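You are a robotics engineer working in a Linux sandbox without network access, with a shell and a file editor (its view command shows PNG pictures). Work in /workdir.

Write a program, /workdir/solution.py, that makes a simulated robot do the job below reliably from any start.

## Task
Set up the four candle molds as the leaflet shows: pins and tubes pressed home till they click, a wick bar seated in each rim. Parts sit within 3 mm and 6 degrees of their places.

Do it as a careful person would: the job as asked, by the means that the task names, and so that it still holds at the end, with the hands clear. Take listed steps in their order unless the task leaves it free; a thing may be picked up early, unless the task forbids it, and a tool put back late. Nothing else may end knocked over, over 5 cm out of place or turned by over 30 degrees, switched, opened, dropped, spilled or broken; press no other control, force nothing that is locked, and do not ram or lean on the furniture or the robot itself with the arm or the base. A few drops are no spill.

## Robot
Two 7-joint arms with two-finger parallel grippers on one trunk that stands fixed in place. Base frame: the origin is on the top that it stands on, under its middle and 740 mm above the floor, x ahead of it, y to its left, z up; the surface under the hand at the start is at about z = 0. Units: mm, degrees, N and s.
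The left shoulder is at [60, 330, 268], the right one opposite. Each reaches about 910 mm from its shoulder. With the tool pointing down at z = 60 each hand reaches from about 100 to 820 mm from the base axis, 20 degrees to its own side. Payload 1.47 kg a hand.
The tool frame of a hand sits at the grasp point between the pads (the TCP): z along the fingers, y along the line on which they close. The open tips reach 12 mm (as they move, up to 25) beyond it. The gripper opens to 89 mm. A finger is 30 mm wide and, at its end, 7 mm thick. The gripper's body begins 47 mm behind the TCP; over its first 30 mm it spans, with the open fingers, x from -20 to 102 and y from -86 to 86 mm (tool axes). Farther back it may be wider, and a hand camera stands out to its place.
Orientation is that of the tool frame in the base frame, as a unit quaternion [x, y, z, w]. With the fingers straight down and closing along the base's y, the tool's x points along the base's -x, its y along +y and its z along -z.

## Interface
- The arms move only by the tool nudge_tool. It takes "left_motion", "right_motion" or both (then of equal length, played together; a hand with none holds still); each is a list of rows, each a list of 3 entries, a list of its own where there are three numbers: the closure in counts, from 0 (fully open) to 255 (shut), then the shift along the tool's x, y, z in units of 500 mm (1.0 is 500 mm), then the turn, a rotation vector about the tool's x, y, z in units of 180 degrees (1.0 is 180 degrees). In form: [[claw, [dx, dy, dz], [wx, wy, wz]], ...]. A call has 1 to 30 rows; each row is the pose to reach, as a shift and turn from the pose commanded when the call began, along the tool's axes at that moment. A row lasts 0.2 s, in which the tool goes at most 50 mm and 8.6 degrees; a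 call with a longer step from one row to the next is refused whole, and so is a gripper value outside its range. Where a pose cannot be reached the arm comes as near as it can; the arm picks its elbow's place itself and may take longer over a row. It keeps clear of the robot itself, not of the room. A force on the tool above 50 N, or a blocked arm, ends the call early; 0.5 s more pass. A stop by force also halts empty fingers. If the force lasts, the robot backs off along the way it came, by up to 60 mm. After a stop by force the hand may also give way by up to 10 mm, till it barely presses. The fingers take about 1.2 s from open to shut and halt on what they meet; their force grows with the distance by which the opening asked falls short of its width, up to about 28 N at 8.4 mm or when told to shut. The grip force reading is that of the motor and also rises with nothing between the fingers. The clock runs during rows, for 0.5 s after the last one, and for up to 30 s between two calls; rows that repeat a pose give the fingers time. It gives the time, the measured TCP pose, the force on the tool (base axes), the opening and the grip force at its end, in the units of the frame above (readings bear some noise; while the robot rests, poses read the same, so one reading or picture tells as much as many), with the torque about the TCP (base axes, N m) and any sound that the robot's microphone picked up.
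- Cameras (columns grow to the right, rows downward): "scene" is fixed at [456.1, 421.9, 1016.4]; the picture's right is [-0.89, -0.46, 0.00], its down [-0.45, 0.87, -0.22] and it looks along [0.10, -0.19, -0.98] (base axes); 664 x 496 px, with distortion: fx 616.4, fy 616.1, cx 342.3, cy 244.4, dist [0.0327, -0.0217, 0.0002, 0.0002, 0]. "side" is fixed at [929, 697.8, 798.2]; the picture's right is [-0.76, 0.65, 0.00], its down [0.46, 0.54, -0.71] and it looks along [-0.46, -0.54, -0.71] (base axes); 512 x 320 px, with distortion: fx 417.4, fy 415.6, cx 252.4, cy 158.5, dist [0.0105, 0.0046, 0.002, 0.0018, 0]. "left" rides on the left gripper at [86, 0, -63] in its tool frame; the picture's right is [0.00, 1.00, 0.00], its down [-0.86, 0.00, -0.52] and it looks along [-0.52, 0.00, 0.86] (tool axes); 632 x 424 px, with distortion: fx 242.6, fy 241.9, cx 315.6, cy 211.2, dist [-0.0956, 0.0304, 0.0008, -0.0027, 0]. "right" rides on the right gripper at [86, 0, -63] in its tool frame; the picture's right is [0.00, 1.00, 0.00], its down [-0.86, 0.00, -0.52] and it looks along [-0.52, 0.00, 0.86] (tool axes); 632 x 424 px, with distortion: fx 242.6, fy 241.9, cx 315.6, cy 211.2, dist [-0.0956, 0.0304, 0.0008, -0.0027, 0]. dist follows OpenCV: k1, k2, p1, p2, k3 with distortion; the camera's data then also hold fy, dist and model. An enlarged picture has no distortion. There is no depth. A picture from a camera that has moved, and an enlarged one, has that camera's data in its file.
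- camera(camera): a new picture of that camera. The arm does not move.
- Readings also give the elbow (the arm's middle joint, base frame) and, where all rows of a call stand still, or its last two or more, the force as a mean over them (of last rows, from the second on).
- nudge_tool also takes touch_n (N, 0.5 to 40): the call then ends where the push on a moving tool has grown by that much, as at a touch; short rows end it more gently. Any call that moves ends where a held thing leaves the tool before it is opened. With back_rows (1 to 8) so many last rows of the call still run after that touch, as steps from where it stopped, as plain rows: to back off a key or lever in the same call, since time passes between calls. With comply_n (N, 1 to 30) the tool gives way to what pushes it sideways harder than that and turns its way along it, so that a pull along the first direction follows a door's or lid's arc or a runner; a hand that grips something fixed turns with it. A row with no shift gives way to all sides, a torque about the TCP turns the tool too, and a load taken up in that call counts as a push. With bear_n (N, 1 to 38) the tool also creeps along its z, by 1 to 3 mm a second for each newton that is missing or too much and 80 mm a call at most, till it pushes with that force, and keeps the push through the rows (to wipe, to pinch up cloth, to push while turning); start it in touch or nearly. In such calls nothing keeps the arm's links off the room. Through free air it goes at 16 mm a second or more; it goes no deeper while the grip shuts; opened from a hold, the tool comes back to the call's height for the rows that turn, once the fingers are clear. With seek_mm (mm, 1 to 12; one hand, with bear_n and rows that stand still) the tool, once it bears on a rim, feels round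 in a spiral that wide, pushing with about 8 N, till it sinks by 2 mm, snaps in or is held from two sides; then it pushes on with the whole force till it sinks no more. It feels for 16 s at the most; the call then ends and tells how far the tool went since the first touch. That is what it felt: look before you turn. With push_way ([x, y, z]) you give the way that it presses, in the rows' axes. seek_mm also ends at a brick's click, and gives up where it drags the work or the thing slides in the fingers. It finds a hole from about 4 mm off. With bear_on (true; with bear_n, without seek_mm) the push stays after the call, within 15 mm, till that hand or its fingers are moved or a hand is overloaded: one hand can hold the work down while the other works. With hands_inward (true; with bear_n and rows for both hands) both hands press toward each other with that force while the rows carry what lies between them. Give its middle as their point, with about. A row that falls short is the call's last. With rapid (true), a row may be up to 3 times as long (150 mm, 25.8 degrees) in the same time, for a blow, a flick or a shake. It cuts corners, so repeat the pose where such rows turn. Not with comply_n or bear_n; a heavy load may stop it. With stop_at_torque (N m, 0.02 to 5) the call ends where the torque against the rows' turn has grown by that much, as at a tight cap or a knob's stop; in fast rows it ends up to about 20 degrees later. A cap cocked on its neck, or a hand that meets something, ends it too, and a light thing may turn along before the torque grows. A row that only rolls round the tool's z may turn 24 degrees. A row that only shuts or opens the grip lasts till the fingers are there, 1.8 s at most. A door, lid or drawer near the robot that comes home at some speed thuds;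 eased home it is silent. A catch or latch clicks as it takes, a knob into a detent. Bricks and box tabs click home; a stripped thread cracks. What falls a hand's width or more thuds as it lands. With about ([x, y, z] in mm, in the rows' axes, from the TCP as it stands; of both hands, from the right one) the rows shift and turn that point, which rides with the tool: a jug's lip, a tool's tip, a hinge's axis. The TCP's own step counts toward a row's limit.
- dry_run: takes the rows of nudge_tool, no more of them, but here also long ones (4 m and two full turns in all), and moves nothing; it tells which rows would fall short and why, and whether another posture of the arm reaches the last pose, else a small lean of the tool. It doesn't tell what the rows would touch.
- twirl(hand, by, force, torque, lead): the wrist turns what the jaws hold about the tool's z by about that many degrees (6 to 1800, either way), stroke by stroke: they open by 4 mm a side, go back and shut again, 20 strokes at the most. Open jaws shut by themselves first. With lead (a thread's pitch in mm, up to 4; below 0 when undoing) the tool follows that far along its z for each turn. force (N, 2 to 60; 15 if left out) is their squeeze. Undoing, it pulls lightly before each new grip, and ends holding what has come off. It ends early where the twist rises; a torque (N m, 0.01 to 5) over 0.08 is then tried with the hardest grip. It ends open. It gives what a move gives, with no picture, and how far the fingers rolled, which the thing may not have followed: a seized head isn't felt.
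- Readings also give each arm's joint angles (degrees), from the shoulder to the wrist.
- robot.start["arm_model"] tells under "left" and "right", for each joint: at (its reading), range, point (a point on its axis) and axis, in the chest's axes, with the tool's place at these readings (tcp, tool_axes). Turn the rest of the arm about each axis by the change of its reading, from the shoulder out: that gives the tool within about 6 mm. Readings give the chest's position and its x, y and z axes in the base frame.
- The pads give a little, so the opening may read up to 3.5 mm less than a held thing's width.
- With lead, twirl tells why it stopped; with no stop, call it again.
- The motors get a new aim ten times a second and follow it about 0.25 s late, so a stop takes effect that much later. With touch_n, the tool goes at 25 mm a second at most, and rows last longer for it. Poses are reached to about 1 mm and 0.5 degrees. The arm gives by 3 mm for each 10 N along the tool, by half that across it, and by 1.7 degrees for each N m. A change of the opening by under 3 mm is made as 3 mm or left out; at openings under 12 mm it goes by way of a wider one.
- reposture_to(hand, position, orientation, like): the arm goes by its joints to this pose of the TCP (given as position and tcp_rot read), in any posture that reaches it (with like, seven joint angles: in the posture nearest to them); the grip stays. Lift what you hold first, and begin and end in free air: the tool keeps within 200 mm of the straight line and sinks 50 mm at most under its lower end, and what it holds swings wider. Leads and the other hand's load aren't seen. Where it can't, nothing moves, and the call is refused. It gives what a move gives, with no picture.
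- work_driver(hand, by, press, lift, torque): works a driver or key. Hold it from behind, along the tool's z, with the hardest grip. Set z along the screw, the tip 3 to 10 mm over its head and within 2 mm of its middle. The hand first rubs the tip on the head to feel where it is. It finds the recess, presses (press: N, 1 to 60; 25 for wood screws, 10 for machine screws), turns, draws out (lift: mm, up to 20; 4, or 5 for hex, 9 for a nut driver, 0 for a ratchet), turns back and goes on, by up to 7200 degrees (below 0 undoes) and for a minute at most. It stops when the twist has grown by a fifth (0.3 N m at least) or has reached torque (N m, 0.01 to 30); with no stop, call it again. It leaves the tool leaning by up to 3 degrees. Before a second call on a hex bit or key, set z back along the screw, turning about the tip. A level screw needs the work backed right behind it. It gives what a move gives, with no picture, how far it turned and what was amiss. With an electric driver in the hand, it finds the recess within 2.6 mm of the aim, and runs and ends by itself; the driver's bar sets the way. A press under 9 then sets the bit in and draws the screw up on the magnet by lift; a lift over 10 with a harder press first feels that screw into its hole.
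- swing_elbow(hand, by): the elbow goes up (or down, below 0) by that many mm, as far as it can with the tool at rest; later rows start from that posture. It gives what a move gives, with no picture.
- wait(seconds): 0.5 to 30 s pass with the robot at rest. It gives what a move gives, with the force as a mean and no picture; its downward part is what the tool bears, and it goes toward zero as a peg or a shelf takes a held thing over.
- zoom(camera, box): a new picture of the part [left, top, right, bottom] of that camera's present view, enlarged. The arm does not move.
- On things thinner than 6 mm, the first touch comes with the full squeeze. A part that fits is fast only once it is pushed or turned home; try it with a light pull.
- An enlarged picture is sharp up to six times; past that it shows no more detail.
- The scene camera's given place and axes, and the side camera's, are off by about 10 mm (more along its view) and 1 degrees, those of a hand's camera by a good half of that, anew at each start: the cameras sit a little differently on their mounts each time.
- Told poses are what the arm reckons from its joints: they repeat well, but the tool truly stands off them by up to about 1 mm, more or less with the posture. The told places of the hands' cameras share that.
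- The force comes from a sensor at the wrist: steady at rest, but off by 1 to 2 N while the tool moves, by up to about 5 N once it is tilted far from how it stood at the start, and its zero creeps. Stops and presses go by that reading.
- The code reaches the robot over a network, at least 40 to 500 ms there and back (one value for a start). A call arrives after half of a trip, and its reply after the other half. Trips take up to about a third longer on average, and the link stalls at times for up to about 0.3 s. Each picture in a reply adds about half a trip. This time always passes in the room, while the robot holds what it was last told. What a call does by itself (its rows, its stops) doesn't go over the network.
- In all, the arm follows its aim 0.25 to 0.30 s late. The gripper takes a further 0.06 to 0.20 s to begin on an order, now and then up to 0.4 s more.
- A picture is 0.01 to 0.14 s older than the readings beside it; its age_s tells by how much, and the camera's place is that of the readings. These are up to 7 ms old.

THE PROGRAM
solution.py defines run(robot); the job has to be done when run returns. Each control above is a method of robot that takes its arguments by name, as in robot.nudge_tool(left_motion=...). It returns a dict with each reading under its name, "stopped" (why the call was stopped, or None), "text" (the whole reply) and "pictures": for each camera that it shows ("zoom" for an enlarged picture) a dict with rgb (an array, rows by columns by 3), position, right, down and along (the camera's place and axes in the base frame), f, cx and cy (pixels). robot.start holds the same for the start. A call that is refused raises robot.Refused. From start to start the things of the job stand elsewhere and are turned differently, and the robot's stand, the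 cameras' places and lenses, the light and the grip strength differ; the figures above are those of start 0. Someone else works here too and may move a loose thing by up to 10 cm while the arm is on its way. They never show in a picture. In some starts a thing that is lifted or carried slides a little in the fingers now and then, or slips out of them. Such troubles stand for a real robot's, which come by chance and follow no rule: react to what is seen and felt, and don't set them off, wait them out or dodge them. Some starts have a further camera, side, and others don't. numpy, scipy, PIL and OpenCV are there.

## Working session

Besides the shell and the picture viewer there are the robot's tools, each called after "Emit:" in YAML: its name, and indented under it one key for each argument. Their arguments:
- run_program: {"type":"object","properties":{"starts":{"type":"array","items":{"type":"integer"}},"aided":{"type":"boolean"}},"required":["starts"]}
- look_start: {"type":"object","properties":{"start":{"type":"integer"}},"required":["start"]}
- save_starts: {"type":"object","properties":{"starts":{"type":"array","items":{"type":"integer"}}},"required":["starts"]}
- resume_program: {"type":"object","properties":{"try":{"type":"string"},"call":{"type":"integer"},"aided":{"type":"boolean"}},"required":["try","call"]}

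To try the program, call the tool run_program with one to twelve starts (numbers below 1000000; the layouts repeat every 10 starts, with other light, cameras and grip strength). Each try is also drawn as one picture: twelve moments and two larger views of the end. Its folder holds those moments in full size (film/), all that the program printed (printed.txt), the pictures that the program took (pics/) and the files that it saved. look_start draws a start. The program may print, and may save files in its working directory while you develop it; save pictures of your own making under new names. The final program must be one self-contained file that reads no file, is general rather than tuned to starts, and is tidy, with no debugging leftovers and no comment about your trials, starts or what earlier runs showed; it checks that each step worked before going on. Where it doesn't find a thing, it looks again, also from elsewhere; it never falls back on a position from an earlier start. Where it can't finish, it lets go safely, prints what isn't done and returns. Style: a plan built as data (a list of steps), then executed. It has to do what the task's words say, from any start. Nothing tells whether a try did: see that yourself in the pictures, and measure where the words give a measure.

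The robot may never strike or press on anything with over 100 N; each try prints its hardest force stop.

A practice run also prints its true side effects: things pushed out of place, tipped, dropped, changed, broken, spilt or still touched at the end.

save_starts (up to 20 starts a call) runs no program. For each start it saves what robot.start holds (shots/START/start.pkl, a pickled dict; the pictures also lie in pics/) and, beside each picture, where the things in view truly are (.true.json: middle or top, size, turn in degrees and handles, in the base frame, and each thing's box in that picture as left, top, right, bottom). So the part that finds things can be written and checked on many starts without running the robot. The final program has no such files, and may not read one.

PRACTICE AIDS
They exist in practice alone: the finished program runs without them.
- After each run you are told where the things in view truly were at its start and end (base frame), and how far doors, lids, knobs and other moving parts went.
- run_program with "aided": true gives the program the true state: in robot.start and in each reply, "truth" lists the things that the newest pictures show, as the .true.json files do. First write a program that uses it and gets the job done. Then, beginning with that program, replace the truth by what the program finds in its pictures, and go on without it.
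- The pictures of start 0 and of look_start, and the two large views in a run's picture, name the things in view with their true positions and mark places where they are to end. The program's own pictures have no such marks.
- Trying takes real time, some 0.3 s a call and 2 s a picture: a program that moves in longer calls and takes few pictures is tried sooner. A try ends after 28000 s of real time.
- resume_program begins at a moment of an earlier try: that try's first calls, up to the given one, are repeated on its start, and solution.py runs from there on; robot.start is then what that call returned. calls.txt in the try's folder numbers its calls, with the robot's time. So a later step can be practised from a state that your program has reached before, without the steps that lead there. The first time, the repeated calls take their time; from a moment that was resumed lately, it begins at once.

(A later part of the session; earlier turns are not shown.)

```bash
cd /workdir; cat dev/src/60_job.py
```

```text
# ---------------------------------------------------------------- the job

HOVER, ATTEMPTS = 55.0, 10


class Job(Bench):
    """The steps of the plan, and the moves that they are made of."""

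    def loose(self, *shapes):
        return [part for part in self.parts if part.shape in shapes and part.slot is None]

    def plan_grasp(self, *parts):
        """The first of the parts that a hand can get at, with the hand, its grasp and its posture above it."""
        for hand, part in itertools.product((self.main, self.other(self.main)), parts):
            self.park(self.other(hand))
            options = [grasp._replace(cost=grasp.cost + sum(1.5 * alike(grasp.pose, miss) for miss in self.misses))
                       for grasp in grasps(part)]
            choice = self.reach(hand, options, self.obstacles(hand), HOVER)
            if choice:
                if not hand.calibrated:
                    self.gauge_camera(hand)
                return part, hand, *choice
        raise Setback(f"the {parts[0].shape.name} is out of reach")

    def take(self, parts):
        """Picks up one of the parts, or else a neighbour that may be in the way; returns the hand that holds it."""
        try:
            part, hand, grasp, posture = self.plan_grasp(*parts)
        except Setback:
            apart = {other: norm(other.middle - parts[0].middle) for other in self.loose(*TUBES, BAR)}
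            near = [other for other in sorted(apart, key=apart.get) if apart[other] < 160 and other not in parts]
            if not near:
                raise
            part, hand, grasp, posture = self.plan_grasp(*near)
        self.latest = part
        for looks in range(4):
            log('grasp', show(part), 'cost', round(grasp.cost, 1), 'tilt', round(lean(-grasp.pose[:3, 2])), 'open', grasp.opening, grasp.widths, grasp.direct, posture.round())
            if looks and alike(hand.pose, raised(grasp.pose, HOVER)) and np.abs(posture - hand.posture).max() < 40:
                break
            self.go(hand, posture)
            if looks < 3:
                hand.set_opening(grasp.opening)
                self.locate(hand, part)
                part, hand, grasp, posture = self.plan_grasp(part)
        hand.set_opening(grasp.opening)
        hand.move(raised(grasp.pose, HOVER))
        if not hand.feel(raised(grasp.pose, 8), 4):
            hand.feel(raised(grasp.pose, -5 if part.shape is PIN and not standing(part) else 0), 3, 3)
        if hand.pose[2, 3] < grasp.pose[2, 3] + 3:
            hand.set_opening(0)
        if not grasp.widths[0] < hand.opening < grasp.widths[1]:
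            self.misses.append(grasp.pose)
            hand.set_opening(grasp.opening)
            hand.move(raised(hand.pose, HOVER))
            part.lost = True
            raise Setback(f"the fingers did not get round the {part.shape.name}")
        hand.load, hand.grasp, hand.grip = part, grasp, inverse(hand.pose) @ grasp.pose @ grasp.grip
        hand.grip[1, 3] = grasp.grip[1, 3]
        hand.move(raised(hand.pose, max(HOVER, self.way_up(hand))), 12)
        return hand

    def free_spots(self, part):
        """Places on the board with room for a hand, each with its cost."""
        spots = Patch((), self.board.pose @ shift(y=-10), (330, 105)).grid(MAT_TOP, 15).reshape(-1, 3)
        solids = self.solids()[1:] + self.molds()
        room, headroom = (np.min([solid.distance(spots + (0, 0, z)) for solid in solids], 0) for z in (5, 60))
        lying = [tube.middle for tube in self.loose(*TUBES) if tube is not part and not standing(tube)]
        cost = (norm(spots - part.middle, axis=1) / 300 + np.maximum(np.maximum(50 - room, 62 - headroom), 0) / 10
                + np.maximum(np.abs(norm(spots - self.main.arm.shoulder * (1, 1, 0), axis=1) - 480) - 100, 0) / 40
                + np.maximum(place(inverse(self.board.pose), spots)[:, 1] - 40, 0) / 40
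                + sum(np.maximum(200 - norm(spots - middle, axis=1), 0) / 100 for middle in lying))
        order = [i for i in np.argsort(cost) if room[i] > 36]
        return [(spots[i], cost[i]) for i in order[:6] + order[6:120:6]]

    def handy(self, part, pose):
        """Whether the main hand could take a part from a pose by one of its best grasps, even once the molds stand."""
        there = copy(part)
        there.pose = pose
        options = grasps(there)
        least = min(grasp.cost for grasp in options)
        return self.reach(self.main, [grasp for grasp in options if grasp.cost < least + 2],
                          SURROUNDINGS + self.solids() + self.molds() + there.solids, HOVER, 1)

    def put_down(self, hand):
        """Puts the held part on a free place of the board, in the attitude that its grasp allows."""
        part, grasp = hand.load, hand.grasp
        opening = min(hand.opening + 18, 88)
        balls = hand_balls(opening, hand.opening)

        def tool_pose(spot):
            below, hand_below = hang(part.shape, hand.grip, grasp.attitude, balls)
            return raised(spot, max(below, hand_below + 1.5)) @ grasp.attitude @ inverse(hand.grip)

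        options = []
        for (point, cost), yaw in itertools.product(self.free_spots(part), range(0, 360, 20)):
            spot = frame(point) @ turn("z", yaw)
            pose = tool_pose(spot)
            options.append((cost + norm(difference(hand.pose, pose)[3:]) / 150, pose, balls, spot))
        choices = self.reaches(hand, options, self.obstacles(hand), HOVER - 10, 15)
        first = next(choices, None)
        if not first:
            raise Setback(f"no place for the {part.shape.name}")
        choice = next((choice for choice in itertools.chain([first], itertools.islice(choices, 60))
                       if self.handy(part, choice[0][1] @ hand.grip)), first)
        log('put', choice[0][3][:3, 3], 'cost', round(choice[0][0], 1), choice[1].round())
        self.go(hand, choice[1])
        if part.shape is not PIN:
            hand.gauge_load(hand.look(part.corners))
        pose = tool_pose(choice[0][3])
        hand.move(raised(pose, 35))
        if not hand.feel(raised(pose, 4), 4):
            hand.feel(raised(pose, -12), 3, 2)
        log('down at', round(hand.pose[2, 3] - pose[2, 3], 1))
        hand.release(opening)
        hand.move(raised(hand.pose, HOVER))
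        self.locate(hand, part)

    def cornered(self, part):
        """Whether a part would be out of reach once the molds stand, even with no other loose part about."""
        others = [other for other in self.loose(PIN, *TUBES, BAR) if other is not part]
        return not self.reach(self.main, grasps(part), self.obstacles(self.main, *others) + self.molds(), HOVER, 1)

    def clear(self):
        """Moves the tubes and bars that the growing molds would cut off."""
        for _ in range(8):
            for hand in self.hands:
                if hand.load:
                    self.put_down(hand)
            self.park(self.other(self.main))
            cornered = [part for part in self.loose(*TUBES, BAR) if self.cornered(part)]
            log('cornered', [show(part) for part in cornered])
            if not cornered:
                return
            self.take(cornered)
        raise Setback("some parts stay hard to reach")

    def ready(self, shape, slot):
        """Gets a part of a shape into the main hand, held so that it can go into a mold."""
        for _ in range(12):
            hand = next((hand for hand in self.hands if hand.load), None)
            if hand is self.main and hand.load.shape is shape and hand.grasp.direct:
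                return hand
            if hand:
                self.put_down(hand)
            elif self.loose(shape):
                goal = self.seat(shape, slot)[:3, 3]
                self.take(sorted(self.loose(shape), key=lambda part: (part is not self.latest, norm(part.middle - goal))))
            else:
                for tube in self.loose(*TUBES):
                    tube.lost = True
                raise Setback(f"no {shape.name} is left")
        raise Setback(f"no good hold on a {shape.name}")

    def fill(self, shape, slots):
        """Puts a part into the first empty one of those molds that takes it.

        A tube that catches on no base is stood on its other end and tried again.
        """
        empty = [slot for slot in slots if not self.inside(slot, shape)]
        for _ in range(12 if empty else 0):
            hand = self.ready(shape, empty[0])
            part = hand.load
            slot = next((slot for slot in empty if slot not in part.refused), None)
            if slot is None:
                part.refused.clear()
                if shape in TUBES:
                    part.overturned += 1
                    hand.grip, hand.grasp = hand.grip @ DOWNWARD, upside_down(hand.grasp)
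            elif self.insert(hand, slot):
                return
            else:
                part.refused.add(slot)
                self.lift_clear(hand)
        if empty:
            raise Setback(f"no mold takes the {shape.name}")

    def insert(self, hand, slot):
        """Brings the held part into a mold and tells whether it sits there."""
        part, shape, clicks = hand.load, hand.load.shape, self.link.clicks
        seat = self.seat(shape, slot)
        entry = (BASE_TOP if shape is PIN else PIN_TOP) - min(solid.at(seat).bottom for solid in shape.solids)
        opening = {PIN: 20, BAR: 30}.get(shape, 60)
        balls, options = hand_balls(opening, hand.opening), []
        for yaw in range(0, 360, 180 if shape is BAR else 15):
            pose = seat @ turn("z", yaw) @ inverse(hand.grip)
            options.append((norm(difference(hand.pose, pose)[3:]) / 150, pose, balls, seat @ turn("z", yaw)))
        choice = self.reach(hand, options, self.obstacles(hand), entry + 24, 12)
        if not choice:
            self.put_down(hand)
            raise Setback(f"the {shape.name} cannot be brought into its mold as it is held")
        log('fill', shape.name, slot, choice[1].round())
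        self.go(hand, choice[1])
        seat = self.sight(hand, slot, choice[0][3], entry) if lean(-hand.pose[:3, 2]) < 45 else choice[0][3]
        if not self.lower(hand, seat, entry) and part.overturned < 2 and self.link.clicks == clicks:
            return False
        if shape is PIN and self.link.clicks == clicks:
            hand.feel(raised(hand.pose, -16), 18, 2)
            log('gripped press', self.link.clicks - clicks, difference(seat @ inverse(hand.grip), hand.pose))
            if self.link.clicks == clicks:
                self.lower(hand, seat, entry)
        hand.release(opening)
        part.pose = seat
        if shape is not BAR and self.link.clicks == clicks and not self.press(hand, part):
            return False
        part.slot = slot
        self.lift_clear(hand)
        if shape is BAR:
            self.check_bars([part], [hand.look(part.corners, 20)])
        log('FILLED', show(part))
        return True

    def sight(self, hand, slot, seat, entry):
        """Sees the held part and its mold in one picture; corrects the grip and returns the corrected seat."""
        shape, foot = hand.load.shape, self.rack.pose @ shift(SLOTS[slot])
        if shape is BAR:
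            tube = self.inside(slot, *TUBES).shape
            mold = Thing(Shape("mold", 3, cylinder(TUBE_RADIUS, tube.length + 9, tube.length + PLATE_TOP, bore=20),
                               cylinder(2, tube.length + PLATE_TOP, PIN_TOP)), foot)
        else:
            mold = Thing(BASE, foot)
        for _ in range(3):
            pose = seat @ inverse(hand.grip)
            back = frame({PIN: -30, BAR: -38}.get(shape, -8) * pose[:3, 0] * (1, 1, 0))
            hand.move(back @ raised(pose, entry + (10 if shape is PIN else 24)))
            held = place(hand.load.pose, CORNERS * (22, 9, 12) - (0, 0, 45)) if shape is PIN else hand.load.corners
            view = hand.look(np.vstack([mold.corners, held]))
            hand.gauge_load(view)
            if norm(difference(pose, seat @ inverse(hand.grip))) < 6:
                break
        covers = [solid.at(view.tool @ hand.grip).grown(1) for solid in shape.solids]
        found, score = fit(mold.shape, foot, [view], [2.5, 2.5, 0.3, 0, 0, 0], covers)
        log('mold', (found - foot)[:3, 3], round(score, 2))
        if score < 0.3:
            self.charted = False
            raise Setback("the mold is not where it was")
        return shift(*(found - foot)[:2, 3]) @ seat

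    def lower(self, hand, seat, entry):
        """Lowers the held part into its seat; where it lands on an edge, tries the places around.

        Tells whether it is worth pressing: a tube whose catch has taken rests a little above the plate.
        """
        shape, pose = hand.load.shape, seat @ inverse(hand.grip)
        hand.move(raised(pose, entry + 10))
        start, stride = entry + 5 if shape is BAR else 17, 3.0 if shape is PIN else 1.3
        floor = -np.inf
        if shape in TUBES:
            beside = pose @ shift(y=8)
            if hand.feel(raised(beside, start)) or not hand.feel(raised(beside, 6), 3, 2):
                raise Setback("the tube does not find its base")
            floor = hand.pose[2, 3] - (BASE_TOP - PLATE_TOP)
            hand.move(raised(hand.pose, 5))
        for x, y in [(0, 0), (1, 0), (-1, 0), (0, 1), (0, -1), (2, 0), (-2, 0), (1, 1), (-1, 1), (1, -1), (-1, -1)]:
            aim = frame(stride * (x * np.cross(pose[:3, 1], (0, 0, -1)) + y * pose[:3, 1])) @ pose
            hand.settle(raised(aim, start))
            hand.feel(raised(aim, -12 if shape is PIN else -5), 6 if shape is PIN else 3, 2)
            height = hand.pose[2, 3] - pose[2, 3]
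            log('lowered', x, y, round(height, 1), 'above floor', round(hand.pose[2, 3] - floor, 1), 'torque', hand.reading('wrist_torque').round(3).tolist())
            if height < (2.5 if shape is BAR else 6):
                return hand.pose[2, 3] > floor + 0.7
            hand.move(raised(hand.pose, start - height))
        raise Setback(f"the {shape.name} does not go into its place")

    def press(self, hand, part):
        """Presses on the top of a pin or tube with the fingertips, harder and harder; tells whether it clicked."""
        shape, clicks = part.shape, self.link.clicks
        opening = 0 if shape is PIN else 34
        top = shift(*part.middle) @ shift(z=shape.length / 2 + fingertip(opening) + 1.5)
        if lean(-hand.pose[:3, 2]) > 12:
            self.lift_clear(hand)
            options = [(0, raised(top, 8) @ turn("z", yaw) @ DOWNWARD, hand.tool_balls()) for yaw in range(0, 360, 30)]
            choice = self.reach(hand, options, self.obstacles(hand), 25, 12)
            if not choice:
                raise Setback(f"no room to press the {shape.name}")
            self.go(hand, choice[1])
        pose = top @ turn("z", heading(-hand.pose[:3, 0])) @ DOWNWARD
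        hand.move(raised(hand.pose, pose[2, 3] + 8 - hand.pose[2, 3]))
        hand.set_opening(opening)
        hand.settle(raised(pose, 6), 0.6)
        if not hand.feel(raised(pose, -5), 3, 2) or hand.pose[2, 3] > pose[2, 3] + 4:
            part.lost = True
            raise Setback(f"the {shape.name} does not stand in its place")
        log('touch', round(hand.pose[2, 3] - pose[2, 3], 1))
        for force in (12, 17, 22, 26, 30, 34, 38):
            if self.link.clicks == clicks and hand.pose[2, 3] > pose[2, 3] - 9:
                hand.bear(force)
                log('  bear', force, difference(pose, hand.pose)[:3], hand.reading('wrist_force'), hand.opening, self.link.clicks - clicks)
        hand.bear(1)
        hand.move(raised(hand.pose, 6))
        return self.link.clicks > clicks

    def check_bars(self, bars, views):
        """Raises unless the views show those bars flat on their rims and along the rack."""
        for bar in bars:
            pose, score = fit(BAR, bar.pose, views, [2, 2, 0.5, 2, 2, 4], self.solids(bar))
            error = difference(bar.pose, pose)
            log('check', show(bar), error, round(score, 2))
            if score < LIKELY or norm(error[:3]) > 3.5 or norm(error[3:5]) > 6 or abs(error[5]) > 4:
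                bar.slot, bar.lost = None, True
        if self.lost():
            raise Setback("a wick bar does not sit in its rim")

    def review(self):
        """Looks over the finished molds; a bar that has left its place is set again."""
        for slot in range(4):
            self.fill(BAR, (slot,))
        views = self.views_of(self.main, self.rack.middle + (0, 0, 100), 190, (5, 30))
        self.check_bars([part for part in self.parts if part.shape is BAR], views)

    def way_up(self, hand):
        """How far a hand has to rise to be clear of everything."""
        balls, obstacles = hand.tool_balls(), [solid for solid in self.obstacles(hand) if solid.top < 200]
        return next((height for height in range(0, 190, 10)
                     if gap(place(raised(hand.pose, height), balls[:, :3]), balls[:, 3], obstacles) > 15), 0)

    def lift_clear(self, hand):
        height = self.way_up(hand)
        if height:
            hand.move(raised(hand.pose, height), 15)

    def recover(self):
        """Gets the hands clear and finds again whatever is not where it was."""
        for hand in self.hands:
            self.lift_clear(hand)
        if not self.charted:
            self.survey()
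        self.search()

    def perform(self, action, arguments):
        """Does a step of the plan, with new attempts after setbacks; returns the last setback if none works out."""
        for attempt in range(ATTEMPTS):
            try:
                log('=== STEP', action.__name__, [getattr(a, 'name', a) for a in arguments], attempt, 'call', _STATE['n'])
                if attempt:
                    self.recover()
                return action(self, *arguments)
            except Setback as setback:
                log('!!! SETBACK', setback)
                reason = setback
        return reason

    def withdraw(self):
        """Sets down what is still held and takes the hands away from the work."""
        for hand in self.hands:
            with suppress(Setback):
                if hand.load:
                    self.put_down(hand)
            with suppress(Setback):
                if hand.load:
                    hand.feel(raised(hand.pose, -hand.pose[2, 3]), 3)
                    hand.release(min(hand.opening + 15, 88))
                self.lift_clear(hand)
                self.park(hand)
```

```bash
cd /workdir; cat dev/src/10_geometry.py dev/src/20_vision.py
```

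```text
"""Sets up the four candle molds: pins, tall tubes, short tubes, then wick bars.

Poses are 4 x 4 matrices in the base frame; lengths are mm and angles degrees.
"""
import itertools
from collections import namedtuple
from contextlib import suppress
from copy import copy
from functools import cached_property

import cv2
import numpy as np
from scipy import ndimage
from scipy.optimize import least_squares
from scipy.spatial.transform import Rotation

RANDOM = np.random.default_rng(1)


class Setback(Exception):
    """An attempt did not work out; the step may look again and retry."""


# ---------------------------------------------------------------- geometry

def frame(position=(0, 0, 0), axes=np.eye(3)):
    pose = np.eye(4)
    pose[:3, :3], pose[:3, 3] = axes, position
    return pose


def shift(x=0.0, y=0.0, z=0.0):
    return frame((x, y, z))


def turn(axis, angle):
    """A turn about x, y or z; an array of angles gives an array of poses."""
    i, j = {"x": (1, 2), "y": (2, 0), "z": (0, 1)}[axis]
    angle = np.radians(angle)
    pose = np.tile(np.eye(4), np.shape(angle) + (1, 1))
    pose[..., i, i] = pose[..., j, j] = np.cos(angle)
    pose[..., j, i] = np.sin(angle)
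    pose[..., i, j] = -np.sin(angle)
    return pose


def place(pose, points):
    """The points, given in the pose's frame, in the frame around it."""
    return points @ pose[..., :3, :3].swapaxes(-1, -2) + pose[..., None, :3, 3]


def displaced(pose, change, axes=np.eye(3)):
    """The pose shifted by change[:3] and turned by change[3:], both along the given axes."""
    change = np.asarray(change, float)
    result = np.tile(pose, change.shape[:-1] + (1, 1))
    spin = Rotation.from_rotvec(change[..., 3:] @ axes.T, degrees=True).as_matrix()
    result[..., :3, :3] = spin @ pose[:3, :3]
    result[..., :3, 3] += change[..., :3] @ axes.T
    return result


def difference(start, end):
    """The shift and the rotation vector, in base axes, that lead from start to end."""
    spin = Rotation.from_matrix(end[:3, :3] @ start[:3, :3].T).as_rotvec(degrees=True)
    return np.r_[end[:3, 3] - start[:3, 3], spin]


def alike(first, second):
    """Whether two poses lie within about 20 mm and 12 degrees of each other."""
    return norm(first[:3, 3] - second[:3, 3]) < 20 and norm(first[:3, :3] - second[:3, :3]) < 0.3


def raised(pose, height):
    return shift(z=height) @ pose


def heading(vector):
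    return np.degrees(np.arctan2(vector[1], vector[0]))


def lean(vector):
    """The angle between a unit vector and straight up."""
    return np.degrees(np.arccos(np.clip(vector[2], -1, 1)))


norm = np.linalg.norm
inverse = np.linalg.inv
UPRIGHT, DOWNWARD = np.eye(4), turn("y", 180)
CORNERS = np.array(list(itertools.product((1, -1), repeat=3)))


class Solid:
    """A box, or a cylinder along its z, with a round bore along its z if one is given."""

    def __init__(self, pose, half, cylinder=False, bore=0.0):
        self.pose, self.half = pose, np.array(half, float)
        self.cylinder, self.bore = cylinder, bore

    def at(self, pose):
        return Solid(pose @ self.pose, self.half, self.cylinder, self.bore)

    def grown(self, growth):
        return Solid(self.pose, self.half + growth, self.cylinder)

    def local(self, points):
        return (points - self.pose[:3, 3]) @ self.pose[:3, :3]

    @cached_property
    def top(self):
        x, y, z = np.abs(self.pose[2, :3]) * self.half
        return self.pose[2, 3] + z + (np.hypot(x, y) if self.cylinder else x + y)

    @property
    def bottom(self):
        return 2 * self.pose[2, 3] - self.top

    def distance(self, points):
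        """The signed distance of the points from the surface."""
        x, y, z = np.moveaxis(np.abs(self.local(points)), -1, 0)
        if self.cylinder:
            x = np.hypot(x, y) - self.half[0]
            y = np.minimum(x, 0)
        else:
            x, y = x - self.half[0], y - self.half[1]
        z = z - self.half[2]
        outside = np.sqrt(np.maximum(x, 0) ** 2 + np.maximum(y, 0) ** 2 + np.maximum(z, 0) ** 2)
        return outside + np.minimum(np.maximum(np.maximum(x, y), z), 0)

    def hides(self, points, eye, growth=0.0):
        """Which of the points the solid hides from the eye."""
        start, half = self.local(points), np.maximum(self.half + growth, 0.01)
        way = self.local(eye) - start + 1e-9
        near, far = (-half * np.sign(way) - start) / way, (half * np.sign(way) - start) / way
        near, far = np.maximum(near.max(-1), 0), np.minimum(far.min(-1), 1)
        if self.cylinder:
            square = (way[..., :2] ** 2).sum(-1)
            closest = np.clip(-(start[..., :2] * way[..., :2]).sum(-1) / square, near, far)
            return (near < far) & (norm(start[..., :2] + closest[..., None] * way[..., :2], axis=-1) < half[0])
        return near < far

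    def edges(self, eye, spacing):
        """Points on the edges and on the outline seen from the eye, with their directions."""
        points, ways = [], []

        def line(middle, axis):
            count = max(2, round(2 * self.half[axis] / spacing))
            along = ((np.arange(count) + 0.5) / count * 2 - 1) * self.half[axis]
            ways.append(np.tile(np.eye(3)[axis], (count, 1)))
            points.append(middle + along[:, None] * ways[-1])

        def circle(radius, z):
            angle = np.linspace(0, 2 * np.pi, max(10, round(2 * np.pi * radius / spacing)), endpoint=False)
            points.append(np.c_[radius * np.cos(angle), radius * np.sin(angle), z + 0 * angle])
            ways.append(np.c_[-np.sin(angle), np.cos(angle), 0 * angle])

        eye, radius = self.local(eye), self.half[0]
        if self.bore:
            circle(self.bore, np.copysign(self.half[2], eye[2]))
        if self.cylinder:
            circle(radius, self.half[2])
            circle(radius, -self.half[2])
            if np.hypot(*eye[:2]) > radius:
                for side in (1, -1):
                    angle = np.arctan2(eye[1], eye[0]) + side * np.arccos(radius / np.hypot(*eye[:2]))
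                    line(radius * np.array([np.cos(angle), np.sin(angle), 0]), 2)
        else:
            for axis, a, b in itertools.product(range(3), (1, -1), (1, -1)):
                line(self.half * np.roll([0, a, b], axis), axis)
        return place(self.pose, np.vstack(points)), np.vstack(ways) @ self.pose[:3, :3].T


def box(middle, size, bore=0.0):
    return Solid(frame(middle), np.divide(size, 2), bore=bore)


def cylinder(radius, low, high, x=0.0, y=0.0, bore=0.0):
    return Solid(shift(x, y, (low + high) / 2), (radius, radius, (high - low) / 2), True, bore)


# ---------------------------------------------------------------- the kit

class Shape:
    """What a thing looks like: its solids, and how densely its edges are sampled."""

    def __init__(self, name, spacing, *solids):
        self.name, self.spacing, self.solids = name, spacing, solids
        self.length = 2 * solids[0].half[2]


class Thing:
    """A shape at a pose. slot is the mold that a part is in; a lost part has to be looked for.

    refused are the molds that did not take it. Once a tube has been overturned, its z is the end that belongs up.
    """

    def __init__(self, shape, pose, lost=False):
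        self.shape, self.pose, self.slot, self.lost = shape, pose, None, lost
        self.refused, self.overturned = set(), 0

    @property
    def middle(self):
        return self.pose[:3, 3]

    @property
    def solids(self):
        return [solid.at(self.pose) for solid in self.shape.solids]

    @property
    def corners(self):
        return np.vstack([place(solid.pose, CORNERS * solid.half) for solid in self.solids])


MAT_TOP, PLATE_TOP, BASE_TOP, PIN_TOP = 8.0, 24.0, 36.0, 139.0
SLOTS = (-117.0, -39.0, 39.0, 117.0)
PIN_HOLES = [(u, -84.0) for u in (-215.0, -255.0, -295.0, -335.0)]
TUBE_RADIUS, BAR_WIDTH = 23.0, 18.0

PIN = Shape("wick pin", 4, cylinder(2, -57.5, 57.5))
TALL = Shape("tall tube", 4, cylinder(TUBE_RADIUS, -45, 45, bore=20))
SHORT = Shape("short tube", 4, cylinder(TUBE_RADIUS, -30, 30, bore=20))
BAR = Shape("wick bar", 2.5, box((0, 0, 2), (56, BAR_WIDTH, 10), bore=3), box((0, 0, -5), (36, BAR_WIDTH, 4)))
BASE = Shape("base", 3, cylinder(19, PLATE_TOP, BASE_TOP, bore=4.5))
RACK = Shape("rack", 7, *(cylinder(19, PLATE_TOP + 0.3, BASE_TOP, x=u) for u in SLOTS),
             box((0, 0, 16), (320, 90, 16)))
BOARD = Shape("board", 12, box((0, 0, 4), (760, 300, MAT_TOP)), box((-275, -84, 21), (160, 30, 26)))
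LEAFLET = Shape("leaflet", 12, Solid(shift(0, 28.5, 132.5) @ turn("x", 27), (210, 1.5, 149)))
TUBES = (TALL, SHORT)


# ---------------------------------------------------------------- vision

class View:
    """A picture with its camera. fix corrects the told pose; blockers are the robot's solids in the way."""

    def __init__(self, picture, fix=np.eye(4), blockers=()):
        self.rgb = cv2.GaussianBlur(picture["rgb"].astype("f4"), (0, 0), 0.7)
        axes = Rotation.from_matrix(np.c_[picture["right"], picture["down"], picture["along"]])
        self.told, self.fix = frame(picture["position"], axes.as_matrix()), fix
        self.focal = np.array([picture["f"], picture.get("fy", picture["f"])])
        self.centre = np.array([picture["cx"], picture["cy"]])
        self.lens = np.array(picture.get("dist", np.zeros(5)), float)
        self.size = np.array(self.rgb.shape[1::-1])
        self.fields, self.blockers = {}, blockers

    @cached_property
    def open(self):
        """The mask of the pixels that the robot does not cover."""
        mask = np.pad(np.ones(self.size[::-1] - 6, "u1"), 3)
        for solid in self.blockers:
            corners = place(solid.pose, np.array(list(itertools.product((1, 0, -1), repeat=3))) * solid.half)
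            ahead = corners[place(inverse(self.pose), corners)[:, 2] > 15]
            if len(ahead) > 2:
                cv2.fillConvexPoly(mask, cv2.convexHull(self.project(ahead).round().astype("i4")), 0)
        return mask

    @property
    def pose(self):
        return self.told @ self.fix

    @property
    def eye(self):
        return self.pose[:3, 3]

    def project(self, points):
        pose = self.pose
        x, y, z = np.moveaxis((points - pose[:3, 3]) @ pose[:3, :3], -1, 0)
        x, y = x / np.maximum(z, 1), y / np.maximum(z, 1)
        k1, k2, p1, p2, k3 = self.lens
        square = np.minimum(x * x + y * y, 5)
        gain = 1 + square * (k1 + square * (k2 + square * k3))
        bent = (x * gain + 2 * p1 * x * y + p2 * (square + 2 * x * x),
                y * gain + 2 * p2 * x * y + p1 * (square + 2 * y * y))
        return np.stack(bent, -1) * self.focal + self.centre

    def rays(self, pixels):
        lens = np.array([[self.focal[0], 0, self.centre[0]], [0, self.focal[1], self.centre[1]], [0, 0, 1]])
        flat = cv2.undistortPoints(np.array(pixels, float).reshape(-1, 1, 2), lens, self.lens)[:, 0]
        rays = np.c_[flat, np.ones(len(flat))] @ self.pose[:3, :3].T
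        return rays / norm(rays, axis=1, keepdims=True)

    def scale(self, point):
        """Pixels to the millimetre at a point."""
        return self.focal[0] / norm(point - self.eye)

    def shows(self, points, others=()):
        shown, eye = self.sample(self.open, self.project(points)) > 0, self.eye
        for solid in others:
            shown[shown] = ~solid.hides(points[shown], eye, -0.2)
        return shown

    def sample(self, image, pixels):
        column, row = np.moveaxis(np.clip(pixels + 0.5, 0, self.size - 1).astype(int), -1, 0)
        return image[row, column]

    @cached_property
    def slopes(self):
        """The gradient of each colour's logarithm, which shadows leave unchanged."""
        level = np.log(self.rgb + 25)
        return [cv2.Sobel(level, cv2.CV_32F, *order, scale=1 / 8) for order in ((1, 0), (0, 1))]

    def field(self, blur):
        """The direction of edges as a vector at twice their angle, of length 1 on a clear edge."""
        if blur not in self.fields:
            x, y = self.slopes
            xx, xy, yy = (x * x).mean(2), (x * y).mean(2), (y * y).mean(2)
            field = np.dstack([yy - xx, -2 * xy]) / (xx + yy + 0.025 ** 2)[..., None]
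            self.fields[blur] = cv2.GaussianBlur(field, (0, 0), blur)
        return self.fields[blur]

    def edginess(self, pixels, along, blur):
        """From -1 to 1, how well the picture has edges that run along the given directions at the pixels."""
        field, x, y = self.sample(self.field(blur), pixels), along[..., 0], along[..., 1]
        return (field[..., 0] * (x * x - y * y) + field[..., 1] * 2 * x * y) / (x * x + y * y + 1e-9)

    def colour(self, name):
        """For each pixel, from 0 to 1, how well it has that colour."""
        if name not in self.fields:
            red, green, blue = np.moveaxis(self.rgb / (self.rgb.sum(2, keepdims=True) + 20), -1, 0)
            lit = self.rgb.sum(2) / 60 - 1
            cues = {"green": [(green - red) / 0.05 - 0.4, (green - blue) / 0.02 + 0.5],
                    "red": [(red - green - 2 * np.abs(green - blue)) / 0.1 - 1],
                    "yellow": [(green - blue - 0.7 * (red - green)) / 0.05 - 2.2, (red - green) / 0.02 + 2],
                    "wood": [(red - blue) / 0.25],
                    "grey": [2 - (red - blue) / 0.05, 2 - (green - red) / 0.03, lit]}[name]
            self.fields[name] = np.clip(np.min(cues, 0), 0, 1)
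        return self.fields[name]


class Outline:
    """The edges of a shape that one view should show, in the shape's own frame."""

    def __init__(self, shape, pose, view, others):
        eye = place(inverse(pose), view.eye[None])[0]
        points, ways = [], []
        for solid in shape.solids:
            edge, way = solid.edges(eye, shape.spacing)
            hidden = np.any([other.hides(edge, eye, -0.25 if other is solid else 0.2)
                             for other in shape.solids], 0)
            points.append(edge[~hidden])
            ways.append(way[~hidden])
        points, ways = np.vstack(points), np.vstack(ways)
        shown = view.shows(place(pose, points), others)
        self.view, self.points, self.ways = view, points[shown], ways[shown]
        self.share = shown.mean()
        self.weights = norm(np.diff(view.project(place(pose, np.stack([self.points, self.points + self.ways]))),
                                    axis=0)[0], axis=-1)

    def drawn(self, pose):
        """The pixels of the edge points, and the edges' directions there."""
        pixels = self.view.project(place(pose, self.points))
        along = self.view.project(place(pose, self.points + self.ways)) - pixels
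        return pixels, along / (norm(along, axis=-1, keepdims=True) + 1e-9)

    def contrast(self, pose, colour):
        """How much more of a colour lies just inside the outline than just outside it."""
        hull = cv2.convexHull(self.drawn(pose)[0].astype("f4"))[:, 0]
        sides = np.roll(hull, -1, 0) - hull
        lengths = norm(sides, axis=1) + 1e-6
        outward = np.c_[sides[:, 1], -sides[:, 0]] / lengths[:, None] * 4 * self.view.scale(pose[:3, 3])
        border = hull + np.linspace(0.1, 0.9, 5)[:, None, None] * sides
        inside, outside = (self.view.sample(self.view.colour(colour), border + way) for way in (-outward, outward))
        return np.average((inside - outside).mean(0), weights=lengths)

    def match(self, pose, reach):
        """Looks for each edge within so many pixels; returns the misfit as a function of the pose."""
        pixels, along = self.drawn(pose)
        normal = np.c_[-along[:, 1], along[:, 0]]
        offsets = np.linspace(-reach - 1, reach + 1, 31)
        spots = (pixels[:, None] + offsets[:, None] * normal[:, None]).astype("f4")
        slope = sum(cv2.remap(image, spots, None, cv2.INTER_CUBIC) * normal[:, axis, None, None]
                    for axis, image in enumerate(self.view.slopes))
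        strength = norm(slope, axis=2)
        before, peak, after = strength[:, :-2], strength[:, 1:-1], strength[:, 2:]
        merit = (peak >= before) * (peak > after) * peak / (peak + 0.05) / (1 + (offsets[1:-1] / reach) ** 2)
        best = np.arange(len(pixels)), merit.argmax(1)
        between = (after - before)[best] / np.maximum(2 * (2 * peak - before - after)[best], 1e-6)
        found = offsets[1:-1][best[1]] + np.clip(between, -0.5, 0.5) * (offsets[1] - offsets[0])
        target = (pixels * normal).sum(1) + found
        weight = (merit[best] > 0) * peak[best] / (peak[best] + 0.03)
        return lambda at: weight * ((self.view.project(place(at, self.points)) * normal).sum(-1) - target)


def outlines(shape, pose, views, others=()):
    drawn = [Outline(shape, pose, view, others) for view in views]
    return [outline for outline in drawn if outline.share > 0.25 and len(outline.points) > 8]


def agreement(drawn, pose, blur=0.6):
    if not drawn:
        return 0.0
    edges = [outline.view.edginess(*outline.drawn(pose), blur) for outline in drawn]
    return np.average(np.concatenate(edges, -1), -1, np.concatenate([outline.weights for outline in drawn]))


def polished(drawn, pose, change, spread, axes, reaches):
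    """Robust least squares on the edges, with the spread as a prior on the change of pose."""
    probes = np.vstack([np.zeros(6), np.eye(6) * 0.05])
    for reach in reaches:
        misfits = [outline.match(displaced(pose, change, axes), reach) for outline in drawn]
        for _ in range(3):
            poses = displaced(pose, change + probes, axes)
            errors = np.concatenate([misfit(poses) for misfit in misfits], -1)
            slope = (errors[1:] - errors[0]).T / 0.05
            weight = 0.3 / (1 + (errors[0] / max(0.5, reach / 4)) ** 2)
            normal = slope.T @ (slope * weight[:, None]) + np.diag(spread ** -2.0)
            change = change - np.linalg.solve(normal, slope.T @ (weight * errors[0]) + change / spread ** 2)
    return change


def fit(shape, pose, views, spread, others=(), axes=np.eye(3), tries=4):
    """The pose near the given one at which the shape's edges agree best with the views, and how well."""
    spread = np.maximum(spread, 1e-3)
    drawn = outlines(shape, pose, views, others)
    if not drawn:
        return pose, 0.0
    pixels = spread[:3].max() * max(outline.view.scale(pose[:3, 3]) for outline in drawn)
    blur = 1.5 if pixels < 10 else 3 if pixels < 30 else 5
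    changes = RANDOM.normal(size=(500, 6)) * spread
    for step in (0.35, 0.15, None):
        merit = agreement(drawn, displaced(pose, changes, axes), blur)
        changes = changes[np.argsort(-merit)]
        if step:
            changes = np.repeat(changes[:25], 10, 0) + RANDOM.normal(size=(250, 6)) * spread * step
    starts = [np.zeros(6)]
    for change in changes[:60]:
        if len(starts) < tries and all(norm((change - start) / spread) > 0.6 for start in starts[1:]):
            starts.append(change)
    results = []
    for change in starts:
        for reaches in ((2 * blur, blur + 1), (2.5, 1.5)):
            drawn = outlines(shape, displaced(pose, change, axes), views, others)
            if drawn:
                change = polished(drawn, pose, change, spread, axes, reaches)
        found = displaced(pose, change, axes)
        results.append((found, float(agreement(drawn, found)) - 0.002 * norm(change / spread) ** 2))
    return max(results, key=lambda result: result[1])
```

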